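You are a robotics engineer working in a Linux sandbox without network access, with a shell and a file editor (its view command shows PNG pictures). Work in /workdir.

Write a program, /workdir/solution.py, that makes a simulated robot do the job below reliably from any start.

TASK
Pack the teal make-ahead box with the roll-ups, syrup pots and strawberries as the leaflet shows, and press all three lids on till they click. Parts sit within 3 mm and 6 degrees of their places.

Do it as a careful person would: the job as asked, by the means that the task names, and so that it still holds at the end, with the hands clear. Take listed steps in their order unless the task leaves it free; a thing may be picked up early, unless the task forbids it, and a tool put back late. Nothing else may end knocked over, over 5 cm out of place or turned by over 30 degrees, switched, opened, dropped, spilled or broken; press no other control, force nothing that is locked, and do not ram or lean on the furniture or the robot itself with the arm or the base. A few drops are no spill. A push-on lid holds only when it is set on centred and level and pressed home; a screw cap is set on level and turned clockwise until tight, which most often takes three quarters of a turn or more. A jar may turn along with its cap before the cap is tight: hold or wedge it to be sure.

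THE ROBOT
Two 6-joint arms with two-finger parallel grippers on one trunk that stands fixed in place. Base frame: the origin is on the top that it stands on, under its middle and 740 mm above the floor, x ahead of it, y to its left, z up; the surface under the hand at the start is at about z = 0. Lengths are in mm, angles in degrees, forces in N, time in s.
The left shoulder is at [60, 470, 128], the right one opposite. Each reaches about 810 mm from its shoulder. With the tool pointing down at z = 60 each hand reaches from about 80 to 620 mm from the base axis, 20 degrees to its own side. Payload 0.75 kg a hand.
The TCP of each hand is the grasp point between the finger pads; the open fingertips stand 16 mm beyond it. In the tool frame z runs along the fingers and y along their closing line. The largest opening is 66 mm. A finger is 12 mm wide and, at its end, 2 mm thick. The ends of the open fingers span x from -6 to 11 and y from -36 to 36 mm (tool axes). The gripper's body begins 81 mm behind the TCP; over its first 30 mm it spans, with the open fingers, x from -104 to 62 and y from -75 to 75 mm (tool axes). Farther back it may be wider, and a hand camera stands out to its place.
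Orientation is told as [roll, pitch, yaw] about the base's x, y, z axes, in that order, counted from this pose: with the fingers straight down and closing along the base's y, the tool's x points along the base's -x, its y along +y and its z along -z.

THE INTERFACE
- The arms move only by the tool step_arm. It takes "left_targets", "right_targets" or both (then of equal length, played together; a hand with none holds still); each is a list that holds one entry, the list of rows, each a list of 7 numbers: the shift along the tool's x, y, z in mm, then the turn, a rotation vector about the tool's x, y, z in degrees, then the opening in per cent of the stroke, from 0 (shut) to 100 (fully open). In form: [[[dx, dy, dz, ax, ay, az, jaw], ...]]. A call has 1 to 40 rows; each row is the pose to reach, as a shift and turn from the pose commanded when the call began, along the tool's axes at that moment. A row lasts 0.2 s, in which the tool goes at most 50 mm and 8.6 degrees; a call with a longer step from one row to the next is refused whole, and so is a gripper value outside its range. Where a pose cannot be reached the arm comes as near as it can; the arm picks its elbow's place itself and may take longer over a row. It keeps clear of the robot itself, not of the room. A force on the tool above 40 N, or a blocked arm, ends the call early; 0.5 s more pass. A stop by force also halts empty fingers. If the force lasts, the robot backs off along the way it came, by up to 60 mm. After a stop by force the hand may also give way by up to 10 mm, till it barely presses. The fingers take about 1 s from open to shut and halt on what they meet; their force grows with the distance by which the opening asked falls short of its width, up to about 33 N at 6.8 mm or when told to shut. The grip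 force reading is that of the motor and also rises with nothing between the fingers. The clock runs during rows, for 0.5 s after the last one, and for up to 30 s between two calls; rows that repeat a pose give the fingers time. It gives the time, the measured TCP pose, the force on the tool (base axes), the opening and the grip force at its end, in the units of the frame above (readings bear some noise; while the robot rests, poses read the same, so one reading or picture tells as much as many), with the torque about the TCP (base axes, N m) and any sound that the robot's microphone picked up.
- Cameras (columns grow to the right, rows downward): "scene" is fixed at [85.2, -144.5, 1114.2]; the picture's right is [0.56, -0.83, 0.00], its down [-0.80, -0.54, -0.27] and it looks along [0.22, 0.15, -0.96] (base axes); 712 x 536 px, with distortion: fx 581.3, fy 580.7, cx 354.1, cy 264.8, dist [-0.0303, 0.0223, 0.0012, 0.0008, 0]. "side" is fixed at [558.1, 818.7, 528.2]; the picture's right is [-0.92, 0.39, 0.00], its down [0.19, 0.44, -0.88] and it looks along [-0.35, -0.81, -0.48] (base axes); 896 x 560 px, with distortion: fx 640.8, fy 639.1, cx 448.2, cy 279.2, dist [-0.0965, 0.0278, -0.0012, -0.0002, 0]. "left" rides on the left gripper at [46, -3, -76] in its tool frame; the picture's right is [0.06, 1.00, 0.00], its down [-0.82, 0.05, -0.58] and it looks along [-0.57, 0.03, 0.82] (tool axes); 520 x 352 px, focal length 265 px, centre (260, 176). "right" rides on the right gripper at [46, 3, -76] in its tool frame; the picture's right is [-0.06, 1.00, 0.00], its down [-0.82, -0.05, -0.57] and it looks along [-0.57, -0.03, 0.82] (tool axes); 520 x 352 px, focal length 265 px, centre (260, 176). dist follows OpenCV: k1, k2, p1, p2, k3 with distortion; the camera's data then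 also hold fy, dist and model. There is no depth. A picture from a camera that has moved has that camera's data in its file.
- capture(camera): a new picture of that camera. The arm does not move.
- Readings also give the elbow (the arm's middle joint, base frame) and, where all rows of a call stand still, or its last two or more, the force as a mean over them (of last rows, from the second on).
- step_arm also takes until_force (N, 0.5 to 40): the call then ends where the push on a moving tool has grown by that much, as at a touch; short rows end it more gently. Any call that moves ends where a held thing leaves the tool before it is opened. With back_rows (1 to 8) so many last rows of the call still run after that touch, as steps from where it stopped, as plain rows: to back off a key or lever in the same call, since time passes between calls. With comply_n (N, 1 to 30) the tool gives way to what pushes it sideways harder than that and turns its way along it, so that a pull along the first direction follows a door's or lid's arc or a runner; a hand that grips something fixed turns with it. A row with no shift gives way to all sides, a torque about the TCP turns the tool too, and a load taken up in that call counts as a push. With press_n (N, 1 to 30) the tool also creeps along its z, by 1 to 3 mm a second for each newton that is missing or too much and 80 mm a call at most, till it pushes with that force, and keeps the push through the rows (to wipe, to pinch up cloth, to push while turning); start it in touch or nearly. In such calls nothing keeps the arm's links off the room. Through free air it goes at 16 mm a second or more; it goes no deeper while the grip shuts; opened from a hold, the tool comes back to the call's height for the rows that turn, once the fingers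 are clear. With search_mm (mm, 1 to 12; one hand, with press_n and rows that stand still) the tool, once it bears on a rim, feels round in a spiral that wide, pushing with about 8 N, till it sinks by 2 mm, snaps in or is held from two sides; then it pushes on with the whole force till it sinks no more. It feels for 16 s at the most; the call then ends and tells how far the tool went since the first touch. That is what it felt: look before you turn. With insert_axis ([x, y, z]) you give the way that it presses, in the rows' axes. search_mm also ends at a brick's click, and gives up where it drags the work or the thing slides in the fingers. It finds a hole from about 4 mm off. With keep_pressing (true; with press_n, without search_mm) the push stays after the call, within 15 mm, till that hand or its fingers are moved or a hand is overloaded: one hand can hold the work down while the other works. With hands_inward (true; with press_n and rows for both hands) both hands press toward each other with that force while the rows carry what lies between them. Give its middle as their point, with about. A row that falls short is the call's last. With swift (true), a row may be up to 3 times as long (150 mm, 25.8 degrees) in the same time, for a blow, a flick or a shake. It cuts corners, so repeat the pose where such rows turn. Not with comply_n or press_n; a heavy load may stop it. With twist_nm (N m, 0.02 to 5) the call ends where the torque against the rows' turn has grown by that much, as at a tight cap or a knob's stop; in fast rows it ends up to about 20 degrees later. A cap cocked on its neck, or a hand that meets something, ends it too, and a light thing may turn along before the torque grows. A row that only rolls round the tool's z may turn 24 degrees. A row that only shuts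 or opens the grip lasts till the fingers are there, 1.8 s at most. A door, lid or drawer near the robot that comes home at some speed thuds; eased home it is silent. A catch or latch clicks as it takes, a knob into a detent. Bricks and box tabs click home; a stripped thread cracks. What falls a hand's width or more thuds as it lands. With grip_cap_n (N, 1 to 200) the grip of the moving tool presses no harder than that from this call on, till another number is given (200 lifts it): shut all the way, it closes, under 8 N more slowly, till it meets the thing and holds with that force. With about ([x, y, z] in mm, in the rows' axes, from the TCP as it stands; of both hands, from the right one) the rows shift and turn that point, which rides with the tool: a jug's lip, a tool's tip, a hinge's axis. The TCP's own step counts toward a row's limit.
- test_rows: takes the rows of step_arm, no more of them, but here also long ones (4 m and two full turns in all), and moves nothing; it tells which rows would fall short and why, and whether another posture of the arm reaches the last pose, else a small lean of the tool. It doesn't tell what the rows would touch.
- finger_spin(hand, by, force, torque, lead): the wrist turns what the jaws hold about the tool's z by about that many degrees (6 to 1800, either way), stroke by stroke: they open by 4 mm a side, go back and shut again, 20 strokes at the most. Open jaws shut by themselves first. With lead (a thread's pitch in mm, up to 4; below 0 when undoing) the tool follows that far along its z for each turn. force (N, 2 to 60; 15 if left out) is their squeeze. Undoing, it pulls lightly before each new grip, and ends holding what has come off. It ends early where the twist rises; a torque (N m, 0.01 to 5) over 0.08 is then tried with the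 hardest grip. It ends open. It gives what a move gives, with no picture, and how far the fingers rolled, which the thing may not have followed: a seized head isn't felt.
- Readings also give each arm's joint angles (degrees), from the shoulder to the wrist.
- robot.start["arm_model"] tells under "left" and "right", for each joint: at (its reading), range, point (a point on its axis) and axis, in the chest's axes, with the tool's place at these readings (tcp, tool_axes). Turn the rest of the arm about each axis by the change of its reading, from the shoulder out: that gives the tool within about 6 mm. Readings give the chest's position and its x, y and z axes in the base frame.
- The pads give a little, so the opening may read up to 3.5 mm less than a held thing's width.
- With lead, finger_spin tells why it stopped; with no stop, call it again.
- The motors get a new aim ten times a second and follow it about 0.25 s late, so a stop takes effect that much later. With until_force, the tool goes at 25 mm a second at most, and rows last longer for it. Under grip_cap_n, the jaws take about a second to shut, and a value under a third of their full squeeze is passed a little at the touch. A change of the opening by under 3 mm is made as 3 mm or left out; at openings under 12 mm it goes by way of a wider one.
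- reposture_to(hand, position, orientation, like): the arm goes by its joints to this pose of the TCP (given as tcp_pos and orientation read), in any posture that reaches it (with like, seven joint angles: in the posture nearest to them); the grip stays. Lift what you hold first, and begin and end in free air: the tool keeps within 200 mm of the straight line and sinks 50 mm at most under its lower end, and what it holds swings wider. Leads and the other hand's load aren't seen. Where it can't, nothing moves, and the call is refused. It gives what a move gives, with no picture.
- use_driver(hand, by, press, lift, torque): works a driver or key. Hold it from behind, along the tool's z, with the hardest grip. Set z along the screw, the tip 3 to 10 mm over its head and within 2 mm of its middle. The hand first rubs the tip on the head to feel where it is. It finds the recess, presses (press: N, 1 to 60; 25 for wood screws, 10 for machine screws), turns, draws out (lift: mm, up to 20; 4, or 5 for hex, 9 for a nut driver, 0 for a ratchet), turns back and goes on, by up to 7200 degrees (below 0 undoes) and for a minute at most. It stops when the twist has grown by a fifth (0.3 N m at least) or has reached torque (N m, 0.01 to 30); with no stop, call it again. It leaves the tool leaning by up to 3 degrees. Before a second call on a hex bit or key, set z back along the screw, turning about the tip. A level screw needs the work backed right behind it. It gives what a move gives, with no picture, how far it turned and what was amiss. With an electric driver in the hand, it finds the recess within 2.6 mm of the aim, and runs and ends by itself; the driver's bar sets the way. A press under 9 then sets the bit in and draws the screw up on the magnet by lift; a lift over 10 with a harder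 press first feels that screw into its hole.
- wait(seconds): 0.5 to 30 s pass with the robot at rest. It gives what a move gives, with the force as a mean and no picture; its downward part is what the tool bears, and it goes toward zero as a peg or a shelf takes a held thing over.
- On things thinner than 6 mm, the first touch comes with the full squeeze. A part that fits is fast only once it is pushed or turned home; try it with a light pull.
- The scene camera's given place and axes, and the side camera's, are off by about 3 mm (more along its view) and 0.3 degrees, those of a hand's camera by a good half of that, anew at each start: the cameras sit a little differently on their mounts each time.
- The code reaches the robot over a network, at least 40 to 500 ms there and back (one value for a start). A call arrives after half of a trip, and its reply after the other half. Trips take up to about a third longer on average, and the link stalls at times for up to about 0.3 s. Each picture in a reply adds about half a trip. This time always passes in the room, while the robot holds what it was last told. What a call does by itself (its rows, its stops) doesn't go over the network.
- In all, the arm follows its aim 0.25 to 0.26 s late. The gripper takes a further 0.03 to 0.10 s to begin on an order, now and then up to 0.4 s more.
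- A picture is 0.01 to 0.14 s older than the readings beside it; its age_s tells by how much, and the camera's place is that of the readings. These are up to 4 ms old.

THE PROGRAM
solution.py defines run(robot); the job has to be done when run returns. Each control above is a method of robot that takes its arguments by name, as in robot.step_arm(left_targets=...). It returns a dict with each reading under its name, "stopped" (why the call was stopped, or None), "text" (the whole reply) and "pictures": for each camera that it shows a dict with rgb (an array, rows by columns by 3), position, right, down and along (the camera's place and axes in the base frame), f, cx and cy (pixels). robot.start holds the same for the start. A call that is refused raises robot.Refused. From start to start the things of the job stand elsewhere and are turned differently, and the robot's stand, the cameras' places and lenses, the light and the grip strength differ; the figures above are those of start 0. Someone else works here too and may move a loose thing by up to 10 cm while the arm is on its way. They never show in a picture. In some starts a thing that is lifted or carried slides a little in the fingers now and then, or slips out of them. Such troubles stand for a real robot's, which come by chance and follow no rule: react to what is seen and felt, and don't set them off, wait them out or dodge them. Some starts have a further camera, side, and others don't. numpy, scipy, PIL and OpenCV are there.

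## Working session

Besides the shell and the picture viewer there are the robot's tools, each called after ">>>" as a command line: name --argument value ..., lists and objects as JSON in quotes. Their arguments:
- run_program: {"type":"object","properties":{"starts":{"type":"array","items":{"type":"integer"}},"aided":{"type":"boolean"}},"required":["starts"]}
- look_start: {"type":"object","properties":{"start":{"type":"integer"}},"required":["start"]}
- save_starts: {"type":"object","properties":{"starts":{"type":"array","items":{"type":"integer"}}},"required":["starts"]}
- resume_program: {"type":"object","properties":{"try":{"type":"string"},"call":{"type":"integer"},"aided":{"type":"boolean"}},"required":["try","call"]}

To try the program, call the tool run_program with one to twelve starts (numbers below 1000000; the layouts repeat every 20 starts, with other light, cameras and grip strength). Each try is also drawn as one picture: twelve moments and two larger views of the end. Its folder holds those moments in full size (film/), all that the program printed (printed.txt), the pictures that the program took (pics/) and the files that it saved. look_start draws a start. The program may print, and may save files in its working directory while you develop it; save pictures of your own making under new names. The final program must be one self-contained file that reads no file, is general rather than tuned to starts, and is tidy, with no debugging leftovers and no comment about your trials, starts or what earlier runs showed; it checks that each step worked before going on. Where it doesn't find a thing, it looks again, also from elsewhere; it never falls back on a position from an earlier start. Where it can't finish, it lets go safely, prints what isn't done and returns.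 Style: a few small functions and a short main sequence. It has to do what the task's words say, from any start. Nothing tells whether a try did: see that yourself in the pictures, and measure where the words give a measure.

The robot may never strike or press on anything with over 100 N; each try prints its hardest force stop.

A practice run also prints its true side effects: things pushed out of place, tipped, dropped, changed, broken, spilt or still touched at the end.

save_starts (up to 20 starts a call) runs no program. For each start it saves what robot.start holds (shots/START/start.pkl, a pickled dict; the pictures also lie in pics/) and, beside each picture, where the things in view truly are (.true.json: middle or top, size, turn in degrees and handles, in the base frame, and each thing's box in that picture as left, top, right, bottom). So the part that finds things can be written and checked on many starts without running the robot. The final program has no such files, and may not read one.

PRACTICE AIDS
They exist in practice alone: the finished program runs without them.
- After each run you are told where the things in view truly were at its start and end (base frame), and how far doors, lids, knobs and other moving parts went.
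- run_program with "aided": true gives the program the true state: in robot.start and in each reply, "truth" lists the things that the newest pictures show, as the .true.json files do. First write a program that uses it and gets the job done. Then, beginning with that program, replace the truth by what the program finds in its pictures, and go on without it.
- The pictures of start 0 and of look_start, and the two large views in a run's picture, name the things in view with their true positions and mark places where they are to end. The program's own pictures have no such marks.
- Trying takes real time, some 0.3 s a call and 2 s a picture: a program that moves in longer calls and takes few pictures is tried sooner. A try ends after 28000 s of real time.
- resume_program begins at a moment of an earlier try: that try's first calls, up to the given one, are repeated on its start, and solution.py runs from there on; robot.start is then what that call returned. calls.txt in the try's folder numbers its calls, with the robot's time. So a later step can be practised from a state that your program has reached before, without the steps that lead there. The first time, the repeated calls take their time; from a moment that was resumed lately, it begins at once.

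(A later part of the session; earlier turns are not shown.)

>>> run_program --starts '[60,73,77,72,74,78,79,80,81,82]' --aided true

```text
start 60: the program ran to its end; ended at 1089 s after 546 calls; force stops 0; side effects: none; picture: runs/037_start60/film.png
truly, at the start (base frame, mm): make-ahead box middle [344.0, -11.0, 28.0], turned -83.0 degrees; long divider middle [283.0, -260.0, 27.0], turned -90.0 degrees; short divider middle [243.0, -225.0, 27.0], turned -90.0 degrees; roll-up rack middle [395.0, 359.0, 24.0], turned 87.0 degrees; french toast roll-up middle [484.0, 225.0, 22.0], turned -90.0 degrees; french toast roll-up middle [428.0, 225.0, 22.0], turned -90.0 degrees; french toast roll-up middle [372.0, 225.0, 22.0], turned -90.0 degrees; french toast roll-up middle [316.0, 225.0, 22.0], turned -90.0 degrees; syrup pot middle [260.0, 410.0, 21.0], turned -90.0 degrees; garnish strawberry middle [253.0, 260.0, 21.0], turned -90.0 degrees; syrup pot middle [260.0, 335.0, 21.0], turned -90.0 degrees; garnish strawberry middle [253.0, 185.0, 21.0], turned -90.0 degrees; syrup pot lid middle [132.0, -285.0, 5.0], turned 85.0 degrees; syrup pot lid middle [264.0, -447.0, 9.0], turned -79.0 degrees; make-ahead box lid middle [415.0, -315.0, 18.0], turned -90.0 degrees; make-ahead box leaflet middle [630.0, -10.0, 133.0], turned -90.0 degrees
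truly, at the end (base frame, mm): make-ahead box middle [184.0, 5.0, 28.0], turned -89.0 degrees; long divider middle [185.0, -3.0, 27.0], turned 1.0 degrees; short divider middle [184.0, -55.0, 27.0], turned -90.0 degrees; roll-up rack middle [183.0, 59.0, 24.0], turned 91.0 degrees; french toast roll-up middle [208.0, 57.0, 21.0], turned 91.0 degrees; french toast roll-up middle [157.0, 58.0, 21.0], turned -89.0 degrees; french toast roll-up middle [248.0, 58.0, 21.0], turned -89.0 degrees; french toast roll-up middle [119.0, 58.0, 21.0], turned -89.0 degrees; syrup pot middle [138.0, -78.0, 21.0], turned -149.0 degrees; garnish strawberry middle [139.0, -33.0, 20.0], turned 2.0 degrees; syrup pot middle [231.0, -78.0, 21.0], turned -86.0 degrees; garnish strawberry middle [231.0, -31.0, 20.0], turned 0.0 degrees; syrup pot lid middle [232.0, -77.0, 36.0], turned 130.0 degrees; syrup pot lid middle [138.0, -78.0, 36.0], turned -49.0 degrees; make-ahead box lid middle [184.0, 5.0, 62.0], turned -89.0 degrees; box lid tray middle [365.0, -315.0, 8.0], turned -90.0 degrees
The box is packed and its three lids have clicked.

start 73: the program ran to its end; ended at 1175 s after 625 calls; force stops 0; side effects: none; picture: runs/037_start73/film.png
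truly, at the start (base frame, mm): make-ahead box middle [271.0, -3.0, 28.0], turned 164.0 degrees; long divider middle [283.0, -260.0, 27.0], turned -90.0 degrees; short divider middle [243.0, -225.0, 27.0], turned -90.0 degrees; roll-up rack middle [410.0, 380.0, 24.0], turned -90.0 degrees; french toast roll-up middle [484.0, 225.0, 22.0], turned -90.0 degrees; french toast roll-up middle [428.0, 225.0, 22.0], turned -90.0 degrees; french toast roll-up middle [372.0, 225.0, 22.0], turned -90.0 degrees; french toast roll-up middle [316.0, 225.0, 22.0], turned -90.0 degrees; syrup pot middle [260.0, 410.0, 21.0], turned -90.0 degrees; garnish strawberry middle [253.0, 260.0, 21.0], turned -90.0 degrees; syrup pot middle [260.0, 335.0, 21.0], turned -90.0 degrees; garnish strawberry middle [253.0, 185.0, 21.0], turned -90.0 degrees; syrup pot lid middle [98.0, -278.0, 5.0], turned -92.0 degrees; syrup pot lid middle [267.0, -443.0, 9.0], turned -104.0 degrees; make-ahead box lid middle [415.0, -315.0, 18.0], turned -90.0 degrees; roll-up tray middle [365.0, 295.0, 9.0], turned -90.0 degrees
truly, at the end (base frame, mm): make-ahead box middle [198.0, 6.0, 28.0], turned -90.0 degrees; long divider middle [198.0, -2.0, 27.0], turned 0.0 degrees; short divider middle [198.0, -55.0, 27.0], turned -90.0 degrees; roll-up rack middle [199.0, 59.0, 24.0], turned -90.0 degrees; french toast roll-up middle [225.0, 59.0, 21.0], turned 90.0 degrees; french toast roll-up middle [172.0, 59.0, 21.0], turned -90.0 degrees; french toast roll-up middle [262.0, 60.0, 21.0], turned -90.0 degrees; french toast roll-up middle [134.0, 59.0, 21.0], turned -90.0 degrees; syrup pot middle [151.0, -76.0, 21.0], turned -151.0 degrees; garnish strawberry middle [152.0, -30.0, 20.0], turned 1.0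 degrees; syrup pot middle [246.0, -76.0, 21.0], turned -131.0 degrees; garnish strawberry middle [245.0, -29.0, 20.0], turned 1.0 degrees; syrup pot lid middle [246.0, -76.0, 35.0], turned -63.0 degrees; syrup pot lid middle [151.0, -76.0, 35.0], turned -44.0 degrees; make-ahead box lid middle [198.0, 6.0, 63.0], turned -90.0 degrees; box lid tray middle [365.0, -315.0, 8.0], turned -90.0 degrees
Setback: the syrup pot is not where it was
The box is packed and its three lids have clicked.

start 77: the program ran to its end; ended at 1151 s after 612 calls; force stops 0; side effects: none; picture: runs/037_start77/film.png
truly, at the start (base frame, mm): make-ahead box middle [348.0, -4.0, 28.0], turned -1.0 degrees; long divider middle [205.0, -293.0, 23.0], turned 92.0 degrees; short divider middle [243.0, -225.0, 27.0], turned -90.0 degrees; roll-up rack middle [410.0, 380.0, 24.0], turned -90.0 degrees; french toast roll-up middle [484.0, 225.0, 22.0], turned -90.0 degrees; french toast roll-up middle [428.0, 225.0, 22.0], turned -90.0 degrees; french toast roll-up middle [372.0, 225.0, 22.0], turned -90.0 degrees; french toast roll-up middle [316.0, 225.0, 22.0], turned -90.0 degrees; syrup pot middle [260.0, 410.0, 21.0], turned -90.0 degrees; garnish strawberry middle [253.0, 260.0, 21.0], turned -90.0 degrees; syrup pot middle [260.0, 335.0, 21.0], turned -90.0 degrees; garnish strawberry middle [253.0, 185.0, 21.0], turned -90.0 degrees; syrup pot lid middle [100.0, -339.0, 5.0], turned -159.0 degrees; syrup pot lid middle [255.0, -425.0, 9.0], turned -90.0 degrees; make-ahead box lid middle [415.0, -315.0, 18.0], turned -90.0 degrees; roll-up tray middle [365.0, 295.0, 9.0], turned -90.0 degrees
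truly, at the end (base frame, mm): make-ahead box middle [197.0, 8.0, 28.0], turned -89.0 degrees; long divider middle [198.0, 0.0, 27.0], turned 1.0 degrees; short divider middle [199.0, -52.0, 27.0], turned -89.0 degrees; roll-up rack middle [197.0, 63.0, 24.0], turned -89.0 degrees; french toast roll-up middle [223.0, 63.0, 21.0], turned 91.0 degrees; french toast roll-up middle [170.0, 61.0, 21.0], turned -89.0 degrees; french toast roll-up middle [262.0, 64.0, 21.0], turned -89.0 degrees; french toast roll-up middle [132.0, 61.0, 21.0], turned -89.0 degrees; syrup pot middle [152.0, -75.0, 21.0], turned -150.0 degrees; garnish strawberry middle [152.0, -30.0, 20.0], turned 2.0 degrees; syrup pot middle [246.0, -73.0, 21.0], turned -73.0 degrees; garnish strawberry middle [245.0, -28.0, 20.0], turned 1.0 degrees; syrup pot lid middle [246.0, -73.0, 35.0], turned -114.0 degrees; syrup pot lid middle [152.0, -75.0, 35.0], turned -30.0 degrees; make-ahead box lid middle [197.0, 8.0, 62.0], turned -89.0 degrees; box lid tray middle [366.0, -315.0, 8.0], turned -90.0 degrees
Setback: the rack is not where it was
Setback: the fingers have missed the pot lid
The box is packed and its three lids have clicked.

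start 72: the program ran to its end; ended at 1084 s after 643 calls; force stops 0; side effects: bb roll0 broken; picture: runs/037_start72/film.png
truly, at the start (base frame, mm): make-ahead box middle [266.0, -34.0, 28.0], turned -7.0 degrees; long divider middle [283.0, -260.0, 27.0], turned -90.0 degrees; short divider middle [243.0, -225.0, 27.0], turned -90.0 degrees; roll-up rack middle [410.0, 380.0, 24.0], turned -90.0 degrees; french toast roll-up middle [484.0, 225.0, 22.0], turned -90.0 degrees; french toast roll-up middle [428.0, 225.0, 22.0], turned -90.0 degrees; french toast roll-up middle [372.0, 225.0, 22.0], turned -90.0 degrees; french toast roll-up middle [316.0, 225.0, 22.0], turned -90.0 degrees; syrup pot middle [260.0, 410.0, 21.0], turned -90.0 degrees; garnish strawberry middle [253.0, 260.0, 21.0], turned -90.0 degrees; syrup pot middle [260.0, 335.0, 21.0], turned -90.0 degrees; garnish strawberry middle [253.0, 185.0, 21.0], turned -90.0 degrees; syrup pot lid middle [135.0, -312.0, 5.0], turned -47.0 degrees; syrup pot lid middle [255.0, -425.0, 9.0], turned -90.0 degrees; make-ahead box lid middle [415.0, -315.0, 18.0], turned -90.0 degrees; roll-up tray middle [365.0, 295.0, 9.0], turned -90.0 degrees
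truly, at the end (base frame, mm): make-ahead box middle [193.0, 11.0, 28.0], turned -89.0 degrees; long divider middle [192.0, 3.0, 27.0], turned 1.0 degrees; short divider middle [193.0, -49.0, 27.0], turned -89.0 degrees; roll-up rack middle [193.0, 65.0, 24.0], turned -89.0 degrees; french toast roll-up middle [216.0, 66.0, 21.0], turned 91.0 degrees; french toast roll-up middle [167.0, 64.0, 21.0], turned -89.0 degrees; french toast roll-up middle [257.0, 65.0, 21.0], turned -89.0 degrees; french toast roll-up middle [128.0, 64.0, 21.0], turned -89.0 degrees; syrup pot middle [147.0, -72.0, 21.0], turned -149.0 degrees; garnish strawberry middle [147.0, -26.0, 20.0], turned 0.0 degrees; syrup pot middle [241.0, -71.0, 21.0], turned -74.0 degrees; garnish strawberry middle [239.0, -26.0, 20.0], turned 1.0 degrees; syrup pot lid middle [240.0, -71.0, 36.0], turned 30.0 degrees; syrup pot lid middle [147.0, -72.0, 35.0], turned -29.0 degrees; make-ahead box lid middle [193.0, 11.0, 63.0], turned -89.0 degrees; box lid tray middle [365.0, -315.0, 8.0], turned -90.0 degrees
Setback: the roll-up has left the fingers
Setback: the fingers have missed the roll-up
Setback: the roll-up is not where it was
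The box is packed and its three lids have clicked.

start 74: the program ran to its end; ended at 1141 s after 592 calls; force stops 0; side effects: none; picture: runs/037_start74/film.png
truly, at the start (base frame, mm): make-ahead box middle [345.0, 90.0, 28.0], turned -90.0 degrees; long divider middle [283.0, -160.0, 27.0], turned -90.0 degrees; short divider middle [243.0, -125.0, 27.0], turned -90.0 degrees; roll-up rack middle [410.0, 480.0, 24.0], turned -90.0 degrees; french toast roll-up middle [484.0, 325.0, 22.0], turned -90.0 degrees; french toast roll-up middle [428.0, 325.0, 22.0], turned -90.0 degrees; french toast roll-up middle [372.0, 325.0, 22.0], turned -90.0 degrees; french toast roll-up middle [316.0, 325.0, 22.0], turned -90.0 degrees; syrup pot middle [260.0, 510.0, 21.0], turned -90.0 degrees; garnish strawberry middle [253.0, 360.0, 21.0], turned -90.0 degrees; syrup pot middle [260.0, 435.0, 21.0], turned -90.0 degrees; garnish strawberry middle [253.0, 285.0, 21.0], turned -90.0 degrees; syrup pot lid middle [74.0, -246.0, 5.0], turned 179.0 degrees; syrup pot lid middle [255.0, -325.0, 9.0], turned -90.0 degrees; make-ahead box lid middle [415.0, -215.0, 18.0], turned -90.0 degrees; box lid tray middle [365.0, -215.0, 8.0], turned -90.0 degrees
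truly, at the end (base frame, mm): make-ahead box middle [191.0, 77.0, 28.0], turned -89.0 degrees; long divider middle [191.0, 69.0, 27.0], turned -179.0 degrees; short divider middle [192.0, 17.0, 27.0], turned -89.0 degrees; roll-up rack middle [190.0, 132.0, 24.0], turned -89.0 degrees; french toast roll-up middle [215.0, 132.0, 21.0], turned -89.0 degrees; french toast roll-up middle [165.0, 131.0, 21.0], turned -89.0 degrees; french toast roll-up middle [255.0, 132.0, 21.0], turned -89.0 degrees; french toast roll-up middle [125.0, 129.0, 21.0], turned -89.0 degrees; syrup pot middle [145.0, -6.0, 21.0], turned 166.0 degrees; garnish strawberry middle [146.0, 40.0, 20.0], turned 1.0 degrees; syrup pot middle [239.0, -5.0, 21.0], turned -148.0 degrees; garnish strawberry middle [239.0, 42.0, 20.0], turned 0.0 degrees; syrup pot lid middle [239.0, -5.0, 35.0], turned -152.0 degrees; syrup pot lid middle [145.0, -6.0, 35.0], turned -46.0 degrees; make-ahead box lid middle [191.0, 77.0, 63.0], turned -89.0 degrees; roll-up tray middle [365.0, 395.0, 9.0], turned -90.0 degrees
Setback: the fingers do not get round the strawberry
The box is packed and its three lids have clicked.

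start 78: the program ran to its end; ended at 977 s after 608 calls; force stops 0; side effects: none; picture: runs/037_start78/film.png
truly, at the start (base frame, mm): make-ahead box middle [339.0, 92.0, 28.0], turned 7.0 degrees; long divider middle [162.0, -201.0, 23.0], turned -113.0 degrees; short divider middle [243.0, -125.0, 27.0], turned -90.0 degrees; roll-up rack middle [410.0, 480.0, 24.0], turned -90.0 degrees; french toast roll-up middle [484.0, 325.0, 22.0], turned -90.0 degrees; french toast roll-up middle [428.0, 325.0, 22.0], turned -90.0 degrees; french toast roll-up middle [372.0, 325.0, 22.0], turned -90.0 degrees; french toast roll-up middle [316.0, 325.0, 22.0], turned -90.0 degrees; syrup pot middle [260.0, 510.0, 21.0], turned -90.0 degrees; garnish strawberry middle [253.0, 360.0, 21.0], turned -90.0 degrees; syrup pot middle [260.0, 435.0, 21.0], turned -90.0 degrees; garnish strawberry middle [253.0, 285.0, 21.0], turned -90.0 degrees; syrup pot lid middle [245.0, -245.0, 9.0], turned -90.0 degrees; syrup pot lid middle [255.0, -325.0, 9.0], turned -90.0 degrees; make-ahead box lid middle [415.0, -215.0, 18.0], turned -90.0 degrees; roll-up tray middle [365.0, 395.0, 9.0], turned -90.0 degrees
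truly, at the end (base frame, mm): make-ahead box middle [193.0, 77.0, 28.0], turned -90.0 degrees; long divider middle [193.0, 69.0, 27.0], turned -180.0 degrees; short divider middle [194.0, 17.0, 27.0], turned -90.0 degrees; roll-up rack middle [193.0, 129.0, 24.0], turned -90.0 degrees; french toast roll-up middle [218.0, 128.0, 21.0], turned -90.0 degrees; french toast roll-up middle [166.0, 129.0, 21.0], turned -90.0 degrees; french toast roll-up middle [257.0, 128.0, 21.0], turned -90.0 degrees; french toast roll-up middle [128.0, 128.0, 21.0], turned -90.0 degrees; syrup pot middle [147.0, -5.0, 21.0], turned 165.0 degrees; garnish strawberry middle [147.0, 39.0, 20.0], turned -1.0 degrees; syrup pot middle [241.0, -6.0, 21.0], turned -151.0 degrees; garnish strawberry middle [242.0, 40.0, 20.0], turned -2.0 degrees; syrup pot lid middle [241.0, -6.0, 35.0], turned -60.0 degrees; syrup pot lid middle [147.0, -5.0, 35.0], turned -46.0 degrees; make-ahead box lid middle [193.0, 76.0, 63.0], turned -90.0 degrees; roll-up tray middle [365.0, 395.0, 9.0], turned -90.0 degrees
The box is packed and its three lids have clicked.

start 79: the program ran to its end; ended at 1356 s after 656 calls; force stops 0; side effects: none; picture: runs/037_start79/film.png
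truly, at the start (base frame, mm): make-ahead box middle [299.0, -30.0, 28.0], turned 3.0 degrees; long divider middle [283.0, -260.0, 27.0], turned -90.0 degrees; short divider middle [243.0, -225.0, 27.0], turned -90.0 degrees; roll-up rack middle [410.0, 380.0, 24.0], turned -90.0 degrees; french toast roll-up middle [484.0, 225.0, 22.0], turned -90.0 degrees; french toast roll-up middle [428.0, 225.0, 22.0], turned -90.0 degrees; french toast roll-up middle [372.0, 225.0, 22.0], turned -90.0 degrees; french toast roll-up middle [316.0, 225.0, 22.0], turned -90.0 degrees; syrup pot middle [260.0, 410.0, 21.0], turned -90.0 degrees; garnish strawberry middle [253.0, 260.0, 21.0], turned -90.0 degrees; syrup pot middle [260.0, 335.0, 21.0], turned -90.0 degrees; garnish strawberry middle [253.0, 185.0, 21.0], turned -90.0 degrees; syrup pot lid middle [94.0, -338.0, 5.0], turned -48.0 degrees; syrup pot lid middle [255.0, -425.0, 9.0], turned -90.0 degrees; make-ahead box lid middle [415.0, -315.0, 18.0], turned -90.0 degrees; roll-up tray middle [365.0, 295.0, 9.0], turned -90.0 degrees
truly, at the end (base frame, mm): make-ahead box middle [193.0, 5.0, 28.0], turned -89.0 degrees; long divider middle [193.0, -3.0, 27.0], turned 1.0 degrees; short divider middle [194.0, -55.0, 27.0], turned -89.0 degrees; roll-up rack middle [193.0, 58.0, 24.0], turned -89.0 degrees; french toast roll-up middle [220.0, 57.0, 21.0], turned 91.0 degrees; french toast roll-up middle [166.0, 59.0, 21.0], turned -89.0 degrees; french toast roll-up middle [258.0, 59.0, 21.0], turned -89.0 degrees; french toast roll-up middle [129.0, 57.0, 21.0], turned -88.0 degrees; syrup pot middle [147.0, -78.0, 21.0], turned -135.0 degrees; garnish strawberry middle [147.0, -34.0, 20.0], turned 1.0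 degrees; syrup pot middle [241.0, -77.0, 21.0], turned -69.0 degrees; garnish strawberry middle [240.0, -30.0, 20.0], turned -11.0 degrees; syrup pot lid middle [241.0, -77.0, 35.0], turned 0.0 degrees; syrup pot lid middle [147.0, -78.0, 35.0], turned -36.0 degrees; make-ahead box lid middle [193.0, 5.0, 62.0], turned -89.0 degrees; box lid tray middle [365.0, -315.0, 8.0], turned -90.0 degrees
Setback: stopped in row 7 (right hand): the force on the tool changed by as much as was asked; the commanded pose now lies on the row's line, as far along as the tool got
Setback: the fingers do not get round the strawberry
Setback: stopped in row 7 (right hand): the force on the tool changed by as much as was asked; the commanded pose now lies on the row's line, as far along as the tool got
Setback: the fingers do not get round the strawberry
The box is packed and its three lids have clicked.

start 80: the program ran to its end; ended at 940 s after 579 calls; force stops 0; side effects: none; picture: runs/037_start80/film.png
truly, at the start (base frame, mm): make-ahead box middle [344.0, -11.0, 28.0], turned -83.0 degrees; long divider middle [283.0, -260.0, 27.0], turned -90.0 degrees; short divider middle [243.0, -225.0, 27.0], turned -90.0 degrees; roll-up rack middle [395.0, 359.0, 24.0], turned 87.0 degrees; french toast roll-up middle [484.0, 225.0, 22.0], turned -90.0 degrees; french toast roll-up middle [428.0, 225.0, 22.0], turned -90.0 degrees; french toast roll-up middle [372.0, 225.0, 22.0], turned -90.0 degrees; french toast roll-up middle [316.0, 225.0, 22.0], turned -90.0 degrees; syrup pot middle [260.0, 410.0, 21.0], turned -90.0 degrees; garnish strawberry middle [253.0, 260.0, 21.0], turned -90.0 degrees; syrup pot middle [260.0, 335.0, 21.0], turned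 -90.0 degrees; garnish strawberry middle [253.0, 185.0, 21.0], turned -90.0 degrees; syrup pot lid middle [132.0, -285.0, 5.0], turned 85.0 degrees; syrup pot lid middle [264.0, -447.0, 9.0], turned -79.0 degrees; make-ahead box lid middle [415.0, -315.0, 18.0], turned -90.0 degrees; roll-up tray middle [365.0, 295.0, 9.0], turned -90.0 degrees
truly, at the end (base frame, mm): make-ahead box middle [186.0, -3.0, 28.0], turned -89.0 degrees; long divider middle [187.0, -10.0, 27.0], turned 1.0 degrees; short divider middle [188.0, -63.0, 27.0], turned -89.0 degrees; roll-up rack middle [186.0, 51.0, 24.0], turned 91.0 degrees; french toast roll-up middle [213.0, 50.0, 21.0], turned 91.0 degrees; french toast roll-up middle [161.0, 50.0, 21.0], turned -89.0 degrees; french toast roll-up middle [250.0, 52.0, 21.0], turned -90.0 degrees; french toast roll-up middle [122.0, 50.0, 21.0], turned -89.0 degrees; syrup pot middle [141.0, -86.0, 21.0], turned -149.0 degrees; garnish strawberry middle [140.0, -41.0, 20.0], turned 0.0 degrees; syrup pot middle [235.0, -84.0, 21.0], turned -89.0 degrees; garnish strawberry middle [236.0, -40.0, 20.0], turned 0.0 degrees; syrup pot lid middle [235.0, -84.0, 35.0], turned 145.0 degrees; syrup pot lid middle [141.0, -86.0, 35.0], turned -48.0 degrees; make-ahead box lid middle [186.0, -3.0, 63.0], turned -89.0 degrees; box lid tray middle [365.0, -315.0, 8.0], turned -90.0 degrees
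The box is packed and its three lids have clicked.

start 81: the program ran to its end; ended at 1041 s after 612 calls; force stops 0; side effects: none; picture: runs/037_start81/film.png
truly, at the start (base frame, mm): make-ahead box middle [362.0, -19.0, 28.0], turned -93.0 degrees; long divider middle [130.0, -268.0, 23.0], turned -130.0 degrees; short divider middle [243.0, -225.0, 27.0], turned -90.0 degrees; roll-up rack middle [410.0, 380.0, 24.0], turned -90.0 degrees; french toast roll-up middle [484.0, 225.0, 22.0], turned -90.0 degrees; french toast roll-up middle [428.0, 225.0, 22.0], turned -90.0 degrees; french toast roll-up middle [372.0, 225.0, 22.0], turned -90.0 degrees; french toast roll-up middle [316.0, 225.0, 22.0], turned -90.0 degrees; syrup pot middle [240.0, 425.0, 21.0], turned 82.0 degrees; garnish strawberry middle [253.0, 260.0, 21.0], turned -90.0 degrees; syrup pot middle [260.0, 335.0, 21.0], turned -90.0 degrees; garnish strawberry middle [253.0, 185.0, 21.0], turned -90.0 degrees; syrup pot lid middle [245.0, -345.0, 9.0], turned -90.0 degrees; syrup pot lid middle [261.0, -447.0, 9.0], turned 12.0 degrees; make-ahead box lid middle [415.0, -315.0, 18.0], turned -90.0 degrees; roll-up tray middle [365.0, 295.0, 9.0], turned -90.0 degrees
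truly, at the end (base frame, mm): make-ahead box middle [194.0, 9.0, 28.0], turned -90.0 degrees; long divider middle [194.0, 1.0, 27.0], turned 180.0 degrees; short divider middle [194.0, -51.0, 27.0], turned -90.0 degrees; roll-up rack middle [196.0, 64.0, 24.0], turned -90.0 degrees; french toast roll-up middle [222.0, 63.0, 21.0], turned 90.0 degrees; french toast roll-up middle [170.0, 63.0, 21.0], turned -90.0 degrees; french toast roll-up middle [260.0, 61.0, 21.0], turned -90.0 degrees; french toast roll-up middle [131.0, 64.0, 21.0], turned -90.0 degrees; syrup pot middle [147.0, -73.0, 21.0], turned 8.0 degrees; garnish strawberry middle [148.0, -27.0, 20.0], turned 0.0 degrees; syrup pot middle [241.0, -73.0, 21.0], turned -75.0 degrees; garnish strawberry middle [241.0, -27.0, 20.0], turned 0.0 degrees; syrup pot lid middle [241.0, -73.0, 35.0], turned -46.0 degrees; syrup pot lid middle [147.0, -73.0, 35.0], turned 82.0 degrees; make-ahead box lid middle [194.0, 9.0, 62.0], turned -90.0 degrees; box lid tray middle [365.0, -315.0, 8.0], turned -90.0 degrees
Setback: the pot lid is not where it was
The box is packed and its three lids have clicked.

start 82: the program ran to its end; ended at 953 s after 586 calls; force stops 0; side effects: none; picture: runs/037_start82/film.png
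truly, at the start (base frame, mm): make-ahead box middle [314.0, 85.0, 28.0], turned -93.0 degrees; long divider middle [283.0, -160.0, 27.0], turned -90.0 degrees; short divider middle [243.0, -125.0, 27.0], turned -90.0 degrees; roll-up rack middle [400.0, 489.0, 24.0], turned -90.0 degrees; french toast roll-up middle [474.0, 334.0, 22.0], turned -90.0 degrees; french toast roll-up middle [418.0, 334.0, 22.0], turned -90.0 degrees; french toast roll-up middle [362.0, 334.0, 22.0], turned -90.0 degrees; french toast roll-up middle [306.0, 334.0, 22.0], turned -90.0 degrees; syrup pot middle [250.0, 519.0, 21.0], turned -90.0 degrees; garnish strawberry middle [244.0, 369.0, 21.0], turned -90.0 degrees; syrup pot middle [266.0, 442.0, 21.0], turned -26.0 degrees; garnish strawberry middle [244.0, 294.0, 21.0], turned -90.0 degrees; syrup pot lid middle [104.0, -283.0, 5.0], turned -76.0 degrees; syrup pot lid middle [255.0, -325.0, 9.0], turned -90.0 degrees; make-ahead box lid middle [411.0, -180.0, 18.0], turned 89.0 degrees; box lid tray middle [365.0, -215.0, 8.0], turned -90.0 degrees
truly, at the end (base frame, mm): make-ahead box middle [195.0, 73.0, 28.0], turned -90.0 degrees; long divider middle [195.0, 65.0, 27.0], turned -180.0 degrees; short divider middle [196.0, 12.0, 27.0], turned -90.0 degrees; roll-up rack middle [195.0, 126.0, 24.0], turned -90.0 degrees; french toast roll-up middle [220.0, 127.0, 21.0], turned -89.0 degrees; french toast roll-up middle [168.0, 126.0, 21.0], turned -90.0 degrees; french toast roll-up middle [260.0, 127.0, 21.0], turned -90.0 degrees; french toast roll-up middle [130.0, 126.0, 21.0], turned -89.0 degrees; syrup pot middle [149.0, -11.0, 21.0], turned 166.0 degrees; garnish strawberry middle [148.0, 36.0, 20.0], turned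 1.0 degrees; syrup pot middle [243.0, -9.0, 21.0], turned -85.0 degrees; garnish strawberry middle [242.0, 35.0, 20.0], turned 1.0 degrees; syrup pot lid middle [243.0, -9.0, 35.0], turned -33.0 degrees; syrup pot lid middle [150.0, -11.0, 36.0], turned -44.0 degrees; make-ahead box lid middle [195.0, 73.0, 62.0], turned 90.0 degrees; roll-up tray middle [356.0, 404.0, 9.0], turned -90.0 degrees
The box is packed and its three lids have clicked.
```

```bash
cd /workdir && python3 dev/final.py 037 | tail -60
```

```text
03760  ra(-0.0 -0.4|0.1 -0.4) ro(1.5 0.5|1.4 0.6) ro(0.5 -0.8|0.1 -0.7) ro(1.8 -1.5|1.6 -1.6) ro(0.8 -1.3|0.5 -1.1) st(-1.0 -0.6|-0.1 -1.3) st(-0.6 1.4|0.5 1.0)
03772  ra(0.0 1.0|-0.3 0.4) ro(1.1 1.1|0.2 1.9) ro(-0.1 0.1|-0.4 0.1) ro(-0.7 -2.1|-0.2 -4.2) ro(0.7 1.0|0.3 1.5) st(1.0 -1.7|0.5 -1.2) st(-0.6 0.4|-0.4 0.3)
03773  ra(1.0 0.6|1.0 0.7) ro(0.0 -0.5|-0.0 -0.4) ro(1.0 -0.2|1.0 0.1) ro(1.0 0.9|1.2 1.4) ro(1.0 -0.3|1.1 0.2) st(-1.8 0.0|-0.6 -1.1) st(-0.8 1.0|-0.1 0.9)
03774  ra(-1.0 -0.0|-1.1 0.2) ro(-0.5 0.8|-0.6 1.4) ro(0.9 -0.5|-0.0 -0.3) ro(-0.8 -1.1|-1.2 -0.6) ro(-0.8 1.1|-1.4 1.3) st(-1.0 0.4|-1.3 0.1) st(-0.6 1.4|-1.2 0.9)
03777  ra(-0.5 1.0|-0.6 1.2) ro(-0.9 1.8|-0.5 2.6) ro(-0.1 0.1|-0.4 0.8) ro(-1.2 0.4|-0.9 1.0) ro(0.7 0.1|0.4 0.5) st(-1.0 -0.6|0.1 -0.7) st(0.4 1.3|0.5 0.6)
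03778  ra(1.5 0.0|1.5 -0.1) ro(3.0 0.3|2.0 2.6) ro(3.0 -0.8|2.1 -0.8) ro(3.0 -1.1|2.3 -0.6) ro(2.0 -0.9|1.8 -0.5) st(0.2 2.0|0.5 1.1) st(0.3 1.0|0.5 0.4)
03779  ra(1.0 0.4|0.7 0.3) ro(0.1 1.3|-0.2 3.0) ro(1.5 0.3|1.1 0.2) ro(1.8 1.3|1.4 1.1) ro(-0.7 -0.5|-1.1 -0.3) st(-1.0 -0.6|-0.6 -0.8) st(0.4 0.3|1.3 0.2)
03780  ra(0.0 0.9|-0.1 0.8) ro(0.6 1.3|0.5 3.4) ro(-0.1 0.5|-0.8 0.1) ro(1.5 1.8|1.4 1.5) ro(0.7 2.4|0.6 2.5) st(1.1 2.3|1.1 1.3) st(0.4 0.3|0.5 -0.2)
03781  ra(-0.6 1.4|-0.9 1.2) ro(1.6 1.8|1.7 2.1) ro(-0.4 0.9|-0.4 0.5) ro(0.2 1.9|0.2 1.8) ro(0.4 2.1|0.2 2.2) st(0.2 0.0|-0.0 -1.0) st(0.2 1.0|0.1 0.3)
03782  ra(0.0 -0.4|0.3 0.4) ro(-1.0 0.4|-0.2 1.5) ro(1.0 -0.8|0.2 0.1) ro(0.0 -1.1|0.3 -0.1) ro(1.0 -0.9|0.6 0.0) st(1.2 0.0|1.4 -0.6) st(-0.8 -1.0|-0.8 -0.7)
('rack', (-54, 0)) 10 true [0.14 0.44] [0.74 0.59] believed [0.06 0.48] [0.79 0.49] diff sd [0.18 0.33] max 1.5
('roll-up', (-54, 64.15)) 10 true [0.55 0.88] [1.2 0.7] believed [0.42 1.87] [0.89 1.08] diff sd [0.5  0.77] max 3.0
('roll-up', (-54, -64.15)) 10 true [ 0.74 -0.12] [0.96 0.59] believed [0.25 0.02] [0.84 0.46] diff sd [0.33 0.4 ] max 3.1
('roll-up', (-54, 26.1)) 10 true [ 0.64 -0.07] [1.3  1.41] believed [ 0.6  -0.03] [1.09 1.74] diff sd [0.37 0.79] max 3.2
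('roll-up', (-54, -26.1)) 10 true [0.59 0.29] [0.77 1.23] believed [0.3  0.64] [0.9  1.14] diff sd [0.2  0.23] max 2.5
('syrup pot', (83.5, 47)) 10 true [-1.1   0.19] [0.34 0.4 ] believed [-0.77  0.16] [0.43 0.43] diff sd [0.53 0.57] max 1.6
('syrup pot', (83.5, -47)) 10 true [-1.23  0.18] [0.6  0.48] believed [-0.9   0.15] [0.32 0.59] diff sd [0.58 0.53] max 1.8
('strawberry', (36.8, 47)) 10 true [-0.21  0.12] [1.02 1.16] believed [ 0.1  -0.43] [0.77 0.88] diff sd [0.55 0.49] max 2.6
('strawberry', (36.8, -47)) 10 true [-0.17  0.71] [0.51 0.69] believed [0.08 0.35] [0.71 0.5 ] diff sd [0.48 0.33] max 1.5
('long divider', (9, 0)) 10 true [-1.08  0.04] [0.32 0.45] believed [-1.19  0.22] [0.3  0.32] diff sd [0.15 0.3 ] max 1.7
('short divider', (61.5, 0)) 10 true [-1.43  0.25] [0.44 0.64] believed [-0.97  0.23] [0.71 0.39] diff sd [0.56 0.37] max 2.2
```

```bash
cd /workdir && cat dev/seg.sh dev/tr.sh; W=220 dev/seg.sh 037_start72 0 700 | grep -E "^-- (shift|fill)|CHECK|PRINT" | cut -c1-220
```

```text
#!/bin/bash
# seg.sh RUN from to : trace lines between two calls, without the things out of focus
W=2000 /workdir/dev/tr.sh $1 | awk -v a=$2 -v b=$3 '{if(match($0,/#[0-9]+/)) n=substr($0,RSTART+1,RLENGTH-1)+0} n>=a&&n<=b' | python3 -c "
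import sys,re
for l in sys.stdin:
    l=l.rstrip()
    if l.startswith('LOOK'):
        h,t=l.split('s:',1); l=h.rsplit(' ',1)[0]+':'+';'.join(p for p in t.split(';') if ('<' in p and ((' NO ' not in p and ' ?? ' not in p) or p.count('/')>2 or p is t.split(';')[-1])) or 'SOUGHT' in p or ' d[' in p)
    l=re.sub(r\"\{'until_force': 15\}|; the commanded.*|\s+$\",'',l); print(re.sub(r' +',' ',l)[:${W:-220}])"
#!/bin/bash
# tr.sh RUN [pattern] : filtered trace
f=$(ls -d /workdir/runs/$1* | head -1)/trace.txt
sed -E 's/ ERR\([^)]*\)//g' $f | grep -E "${2:-.}" | cut -c1-${W:-240}
-- fill box
CHECK box False offset [82.45 0.42 82.82] tries 0 rel [38.9 72.7 -0. -0.2 0.2 82.8]
CHECK box True offset [ 1.34 -0. 0.09] tries 1 rel [-1.3 -0. -0.1 -0. -0. -0.1]
-- fill long divider
CHECK long divider False offset [274. 0.41 89.79] tries 0 rel [ 90.3 -258.7 0.4 0.1 0. 90.2]
CHECK long divider True offset [0.89 0.87 0.56] tries 1 rel [ -0.9 0.2 0.4 0.5 0.1 179.5] TRUE in box (8.0 -1.0 4.0 | 89.0 tilt 0.0) 0
-- fill short divider
CHECK short divider False offset [178.24 0.27 0.23] tries 0 rel [ 171.1 49.8 0.2 0.1 -0.1 -179.8]
CHECK short divider True offset [0.38 0.22 0.42] tries 1 rel [ 0. -0.4 0.2 -0. -0.7 -179.9] TRUE in box (61.0 -1.0 4.0 | 0.0 tilt 0.0) 0
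-- fill rack
CHECK rack False offset [326.24 0.27 0.32] tries 0 rel [-321.5 214.7 0. 0.2 -0.1 -179.7]
CHECK rack False offset [1.36 0.59 0.17] tries 1 rel [ -1.4 0.9 0.3 0. 0.3 179.9] TRUE in box (-55.0 1.0 4.0 | 0.0 tilt 0.0) 0
-- shift rack left
CHECK rack True offset [0.19 0.91 0.36] tries 2 rel [ -0.1 -0.2 0.3 0.5 -0.3 -179.9] TRUE in box (-54.0 1.0 4.0 | 0.0 tilt 0.0) 0
-- fill roll-up
CHECK roll-up False offset [174.4 2.02 0.23] tries 0 rel [ 165.3 -185.3 2. 0. 0.1 0.2]
CHECK roll-up True offset [0.24 0.62 0.42] tries 1 rel [0.2 0.6 0.6 0. 0. 0.4] TRUE in box (-54.0 -64.0 21.0 | 0.0 tilt 0.0) 13
-- fill roll-up
CHECK roll-up False offset [169.21 1.8 0.33] tries 0 rel [ 165.8 -113.1 1.7 -0. 0.1 0.3]
CHECK roll-up True offset [0.89 1.05 0.35] tries 1 rel [-0.5 -2.4 0.8 0. -0.3 0.2] TRUE in box (-53.0 66.0 21.0 | 0.0 tilt 0.0) 11
-- fill roll-up
CHECK roll-up False offset [183.54 1.48 0.37] tries 0 rel [ 166.2 -259.2 1.4 0. 0.1 0.4]
CHECK roll-up True offset [0.66 0.87 0.13] tries 1 rel [-0.6 -1.1 0.8 0. -0.1 0.1] TRUE in box (-53.0 -24.0 21.0 | 0.0 tilt 0.0) 10
-- fill roll-up
CHECK roll-up False offset [183.71 1.19 0.47] tries 0 rel [ 165.9 -263.3 1.1 -0. 0.1 0.5]
PRINT Setback: the roll-up has left the fingers
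CHECK roll-up False offset [1.62 1.57 0.69] tries 1 rel [ 1.4 2.6 1.5 0. -0. 0.7] TRUE in box (-55.0 26.0 21.0 | 180.0 tilt 0.0) 15
-- shift roll-up left
PRINT Setback: the fingers have missed the roll-up
PRINT Setback: the roll-up is not where it was
CHECK roll-up True offset [ 1.53 -1.16 0.56] tries 2 rel [-1.3 2.6 -1.2 0. 0. 0.6] TRUE in box (-55.0 24.0 21.0 | 180.0 tilt 0.0) 15
-- fill syrup pot
CHECK syrup pot False offset [413.11 0.4 0.06] tries 0 rel [-412.7 17.8 0.4 -0. -0. 90.2]
CHECK syrup pot True offset [0.73 0.36 0.31] tries 1 rel [ -0.7 0.2 0.2 0.1 0.4 105.1] TRUE in box (82.0 47.0 4.5 | 15.0 tilt 0.0) 0
-- fill syrup pot
CHECK syrup pot False offset [500.14 0.32 0.06] tries 0 rel [-487.6 111.2 0.3 -0.1 0. 90.2]
CHECK syrup pot True offset [0.46 0.83 0.43] tries 1 rel [-0.3 0.4 0.7 -0.2 0.4 30.1] TRUE in box (83.0 -47.0 4.5 | -61.0 tilt 0.0) 0
-- fill pot lid
CHECK pot lid False offset [259.68 -30.34 0.1 ] tries 0 rel [-163.7 -201.6 -30.4 0.1 -0. -14.9]
CHECK pot lid True offset [0.3 0.44 0.27] tries 1 rel [ 0.3 -0.1 0.3 0.2 -0.2 59.9] TRUE in box (82.0 46.0 30.8 | 119.0 tilt 0.0) 0
-- fill pot lid
CHECK pot lid False offset [366.31 -26.7 0.05] tries 0 rel [357.5 -79.7 -26.7 -0.1 -0. 60.1]
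CHECK pot lid True offset [0.66 1.01 0.47] tries 1 rel [ -0.6 0.2 0.7 0.5 0.2 119.8] TRUE in box (82.0 -48.0 30.8 | 60.0 tilt 0.0) 0
-- fill strawberry
CHECK strawberry False offset [216.46 1.45 87.88] tries 0 rel [ 11.6 216.2 1.4 0. 0. -87.9]
CHECK strawberry True offset [1.35 0.37 1.19] tries 1 rel [-1.2 -0.7 0.4 -0. -0. 1.2] TRUE in box (37.0 46.0 4.3 | 91.0 tilt 0.0) 0
-- fill strawberry
CHECK strawberry False offset [308.4 1.17 88.44] tries 0 rel [106.2 289.5 1.1 0.1 0.1 -88.4]
CHECK strawberry True offset [0.43 0.54 0.73] tries 1 rel [0.2 0.4 0.5 0.1 0. 0.7] TRUE in box (36.2 -46.6 4.3 | 89.0 tilt 0.0) 0
-- fill roll-up
CHECK roll-up True offset [1.37 1.63 0.89] tries 2 rel [ 0. 4.6 1.6 0. -0. 0.9] TRUE in box (-54.6 24.0 21.0 | 180.0 tilt 0.0) 15
-- fill box lid
CHECK box lid False offset [395.11 -45.64 0.67] tries 0 rel [328.4 219.7 -45.7 0.1 -0. 179.3]
CHECK box lid True offset [0.58 0.84 0.2 ] tries 1 rel [ -0.6 0. 0.7 0.3 0. 180. ] TRUE in box (0.0 0.0 49.5 | 0.0 tilt 0.0) 0
PRINT The box is packed and its three lids have clicked.
```

```bash
cd /workdir && grep -n "left the fingers" runs/037_start72/trace.txt; W=260 dev/seg.sh 037_start72 0 700 | awk '/has left the fingers/{f=NR} {a[NR]=$0} END{for(i=f-32;i<f+50;i++) print a[i]}' | cut -c1-260; cat dev/rollgrip.py
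```

```text
377:PRINT Setback: the roll-up has left the fingers
 #279 t=422 l (146.8 92.1 132.9 | 89.8 tilt 10.9) o65.7 F[1.3, -3.7, -0.3] g0.0 miss [ 0.7 0.1 -1.1]
LOOK 108 #280 left: box <0.92/0.86/0 0.92/0.86/0>; rack <0.94/0.88/0 0.94/0.88/0>; roll-up <0.67/0.67/2 0.68/0.68/0> d[-0.4 -1.4 0.2 0. -0. 0.1]
 #281 t=424 l (155.5 69.9 96.4 | 89.9 tilt 11.0) o65.7 F[-1.3, 2.1, 0.2] g0.0 miss [0.5 0.4 0.7]
LOOK 109 #282 left: box <0.93/0.85/1 0.92/0.87/1>; rack <0.90/0.87/2 0.91/0.88/0>; roll-up <0.64/0.64/1 0.63/0.64/0>
LOOK 110 #283 right: box <0.98/0.91/1 0.98/0.92/0>; rack <0.87/0.79/0 0.88/0.79/0>
CHECK roll-up True offset [0.66 0.87 0.13] tries 1 rel [-0.6 -1.1 0.8 0. -0.1 0.1] TRUE in box (-53.0 -24.0 21.0 | 0.0 tilt 0.0) 10
-- fill roll-up
-- approach roll-up left
 #284 t=428 r (293.8 -134.1 211.2 | -70.2 tilt 31.9) o66.1 F[-2.4, -0.2, -1.8] g0.1 miss [-0.1 -0.8 -0.6]
 #285 t=435 l (464.3 195.0 135.2 | -89.3 tilt 11.0) o65.7 F[-2.7, 2.6, -1.2] g0.1 miss [ 1.7 1.6 -0. ]
LOOK 111 #286 left: roll-up <0.99/0.99/2 0.99/0.99/0>
 #287 t=437 l (470.4 216.0 96.3 | -89.5 tilt 11.0) o65.7 F[0.3, -1.0, 1.0] g0.0 miss [0.3 0.6 0.6]
LOOK 112 #288 left: roll-up <0.99/0.99/0 0.99/0.99/0>
CHECK roll-up False offset [183.71 1.19 0.47] tries 0 rel [ 165.9 -263.3 1.1 -0. 0.1 0.5]
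-- grasp roll-up left
 #289 t=439 l (469.6 216.5 93.2 | -89.7 tilt 11.0) o40.7 F[0.4, -0.5, 1.0] g0.1
 #290 t=442 l (477.2 214.5 54.9 | -89.7 tilt 11.1) o40.7 F[0.8, 0.6, 1.8] g0.0 miss [-0.8 -0.8 -0.3]
LOOK 113 #291 left: roll-up <0.98/0.98/0 0.98/0.98/0>
 #292 t=444 l (481.6 227.0 31.7 | -89.4 tilt 11.0) o40.7 F[0.8, 0.2, 0.8] g0.0 miss [-0.7 -1.3 -0.7]
 #293 t=447 l (481.8 228.1 29.7 | -90.0 tilt 11.0) o19.4 F[1.4, -0.3, 2.9] g8.6 {'grip_cap_n': 3.5}
 #294 t=449 l (481.5 228.6 53.9 | -90.0 tilt 11.0) o17.5 F[0.4, 0.2, -2.9] g4.8 miss [-0.3 0.5 -0.8]
LOOK 114 #295 left: roll-up <1.00/1.00/1 1.00/1.00/1>
-- insert roll-up left
-- carry roll-up left
 #296 t=451 l (481.8 229.5 120.6 | -89.9 tilt 10.8) o17.5 F[-0.5, 0.4, -2.6] g4.6 miss [-0.1 1.5 -1.1]
 #297 t=458 l (222.3 58.0 121.0 | 89.6 tilt 11.2) o17.5 F[-1.4, 3.3, -1.2] g4.6 miss [-0.3 0.6 -0.6]
LOOK 115 #298 left: box <0.98/0.96/1 0.97/0.96/0>; rack <0.99/0.96/1 0.99/0.96/0>; roll-up <0.97/0.97/0 0.95/0.95/0>
LOOK 116 #299 right: box <0.92/0.87/0 0.92/0.87/0>; rack <0.83/0.76/0 0.84/0.78/0>; roll-up <0.71/0.70/0 0.73/0.71/0>
 #300 t=463 l (222.9 56.9 52.6 | 89.5 tilt 11.1) o17.5 F[0.2, 0.4, 0.9] g5.1 miss [ 0.3 -0.5 0.6]
 #301 t=464 l (222.7 57.3 42.1 | 89.6 tilt 10.8) o17.5 F[1.3, -0.9, 1.8] g5.3 miss [ 0.1 -0.1 0. ]
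LOOK 117 #302 left: box <1.00/0.77/0 0.80/0.82/0>; rack <1.00/0.94/1 1.00/0.95/0>; roll-up <0.92/0.92/0 0.92/0.92/0>
LOOK 118 #303 right: box <0.90/0.86/0 0.90/0.86/0>; rack <0.36/0.59/0 0.68/0.63/0>; roll-up <0.77/0.73/0 0.73/0.70/0>
PRINT Setback: the roll-up has left the fingers
-- recover
 #304 t=467 l (222.6 57.5 41.4 | 89.6 tilt 10.8) o17.5 F[0.1, -0.3, 1.0] g5.1
 #305 t=468 l (222.5 57.7 41.0 | 89.6 tilt 10.9) o26.2 F[0.6, -1.0, 1.6] g0.0
 #306 t=470 l (231.9 61.6 93.8 | 89.5 tilt 12.1) o26.2 F[0.0, 0.1, -1.4] g0.1
 #307 t=472 l (246.8 61.1 162.5 | 89.5 tilt 12.2) o26.2 F[1.4, 0.1, -1.6] g0.0
 #308 t=474 l (186.5 159.9 218.0 | 111.6 tilt 6.7) o66.1 F[0.5, -2.7, 0.8] g0.1 miss [1.6 0. 0.4]
LOOK 119 #309 left: SOUGHT roll-up MISSING
 #310 t=479 l (248.1 490.7 251.5 | 130.2 tilt 0.2) o66.1 F[1.2, 0.0, 1.0] g0.1 miss [-1.9 0.7 1.5]
 #311 t=483 r (249.9 -490.1 249.3 | -130.1 tilt 0.2) o66.1 F[2.1, 0.8, 0.7] g0.0 miss [-0.1 -0.1 -0.7]
 #313 t=488 l (183.8 161.7 240.1 | 111.4 tilt 6.7) o66.1 F[-0.1, 1.8, -1.5] g0.0 miss [0.6 0.5 0.7]
LOOK 120 #314 left: SOUGHT roll-up MISSING
 #315 t=491 l (184.0 161.3 226.1 | 111.4 tilt 6.8) o66.1 F[0.1, -1.2, 1.4] g0.1 miss [-0.9 -0.6 -1. ]
LOOK 121 #316 left: SOUGHT roll-up MISSING
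 #317 t=498 r (249.2 -385.9 221.0 | 106.5 tilt 6.9) o66.1 F[0.6, -0.5, 0.9] g0.0 miss [-0.6 -0.7 0.1]
LOOK 122 #318 right: SOUGHT roll-up MISSING
 #319 t=501 l (222.4 99.9 217.1 | 113.2 tilt 7.1) o66.1 F[-1.1, 2.3, -2.6] g0.0 miss [ 1. 1.4 -0.4]
LOOK 123 #320 left: SOUGHT roll-up MISSING
 #321 t=505 l (259.0 256.1 217.6 | 92.3 tilt 7.4) o66.1 F[1.6, -1.9, 1.3] g0.0 miss [-0.3 0.3 0.1]
LOOK 124 #322 left: SOUGHT roll-up MISSING
 #323 t=513 r (108.7 -103.1 217.6 | -97.5 tilt 7.0) o66.1 F[-1.1, -2.7, -0.9] g0.0 miss [-0.7 0.4 -0.6]
LOOK 125 #324 right: roll-up d[-1. -0.1 0.1 -0.2 -1.6 -0.9]; SOUGHT roll-up (211.7 47.6 35.4 | -91.9 tilt 2.5)
 #325 t=518 r (250.5 -490.3 249.3 | -129.8 tilt 0.2) o66.1 F[1.8, 0.8, 0.7] g0.1 miss [ 0.5 -0.3 -0.7]
 #326 t=521 l (121.1 103.7 243.9 | 149.5 tilt 7.0) o66.1 F[-0.2, 3.0, -1.8] g0.1 miss [-0.8 0.2 0.9]
LOOK 126 #327 left: roll-up d[ 0.5 1.2 -0.6 -0. 0. -0. ]; SOUGHT roll-up (220.3 60.1 19.0 | 90.1 tilt 0.0)
-- approach roll-up left
 #328 t=527 r (295.2 -132.9 211.9 | -69.6 tilt 32.0) o66.1 F[-1.3, -1.2, -1.3] g0.0 miss [1.1 0.7 0.1]
 #329 t=531 l (242.0 92.7 132.4 | 90.3 tilt 11.0) o66.1 F[-1.5, 2.7, -0.8] g0.1 miss [-0.4 0.5 -0.1]
LOOK 127 #330 left: box <0.96/0.86/2 0.93/0.88/2>; roll-up ?? <0.48/0.49/3 0.53/0.53/1>
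 #331 t=533 l (234.6 69.3 95.3 | 90.1 tilt 11.0) o66.1 F[-1.5, 2.7, -0.8] g0.1 miss [-0.6 -0.9 -0.4]
LOOK 128 #332 left: box <0.96/0.87/1 0.97/0.90/1>; rack <0.89/0.89/1 0.87/0.88/0>; roll-up <0.52/0.51/3 0.49/0.48/1> d[ 1.2 2. 3. 0. -0. 0.4]
LOOK 129 #333 right: box <0.92/0.87/1 0.92/0.87/0>; rack <0.68/0.70/0 0.66/0.69/0>
CHECK roll-up False offset [1.62 1.57 0.69] tries 1 rel [ 1.4 2.6 1.5 0. -0. 0.7] TRUE in box (-55.0 26.0 21.0 | 180.0 tilt 0.0) 15
-- shift roll-up left
-- grasp roll-up left
 #334 t=537 l (235.3 67.8 95.3 | 90.2 tilt 10.9) o30.0 F[-1.7, 2.1, 0.5] g0.1
 #335 t=540 l (225.1 71.3 55.9 | 90.7 tilt 11.0) o30.0 F[0.4, -1.4, 0.7] g0.1 miss [ 0.9 -0.2 0.3]
LOOK 130 #336 left: roll-up <0.49/0.50/0 0.49/0.51/0>
 #337 t=542 l (221.1 59.5 36.2 | 90.6 tilt 11.1) o30.0 F[-1.7, 2.3, 0.8] g0.0 miss [0.6 1.1 0.3]
 #338 t=544 l (220.9 57.5 35.5 | 90.6 tilt 11.1) o16.7 F[-1.3, 2.9, 0.1] g8.9 {'grip_cap_n': 1.575}
PRINT Setback: the fingers have missed the roll-up
-- recover
 #339 t=545 l (221.0 57.3 35.5 | 90.6 tilt 11.1) o25.5 F[-1.3, 2.8, 0.6] g0.0
 #340 t=547 l (231.3 59.0 91.8 | 90.4 tilt 12.0) o25.5 F[0.1, -0.9, -1.4] g0.2
 #341 t=549 l (246.0 59.0 161.4 | 90.6 tilt 12.1) o25.5 F[-0.1, -0.2, -1.8] g0.0
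-- approach roll-up left
 #342 t=551 l (254.5 95.4 134.7 | 90.6 tilt 16.7) o65.4 F[2.6, -3.1, 0.9] g0.1 miss [ 1.9 1.6 -0.6]
LOOK 131 #343 left: box <0.96/0.89/1 0.94/0.90/1>; roll-up NO <0.17/0.19/1 0.48/0.47/0>
 #344 t=553 l (241.7 73.0 96.0 | 90.4 tilt 17.0) o65.4 F[0.1, 1.1, 0.0] g0.0 miss [1. 1.4 0.7]
LOOK 132 #345 left: box <0.96/0.85/2 0.97/0.86/0>; rack <0.86/0.86/2 0.86/0.86/0>; roll-up ?? <0.48/0.49/17 0.55/0.55/0>
"""rollgrip.py RUNPREFIX...: opening / grip force along each roll-up carry"""
import sys, glob, re
for pat in sys.argv[1:]:
  for d in sorted(glob.glob(f'/workdir/runs/{pat}*')):
    try: L=open(d+'/trace.txt').read().split('\n')
    except Exception: continue
    seq=None
    for l in L:
        if l.startswith('-- grasp roll-up'): seq=[]; first=None
        elif seq is not None and l.startswith('  #'):
            m=re.search(r'#(\d+) t=\d+ (\w) .*tilt ([\d.]+)\) o([\d.]+) F\[[^]]*\] g([-\d.]+)',l)
            if not m: continue
            if 'grip_cap_n' in l: seq=[]; first=(m.group(1),m.group(2),m.group(3))
            if first and m.group(2)==first[1]: seq.append((float(m.group(4)),float(m.group(5))))
        elif seq and (l.startswith('-- let_go') or l.startswith('-- recover')):
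            print(d.split('/')[-1],first,' '.join('%.1f/%.1f'%s for s in seq[:7]), l[3:10]); seq=None
```

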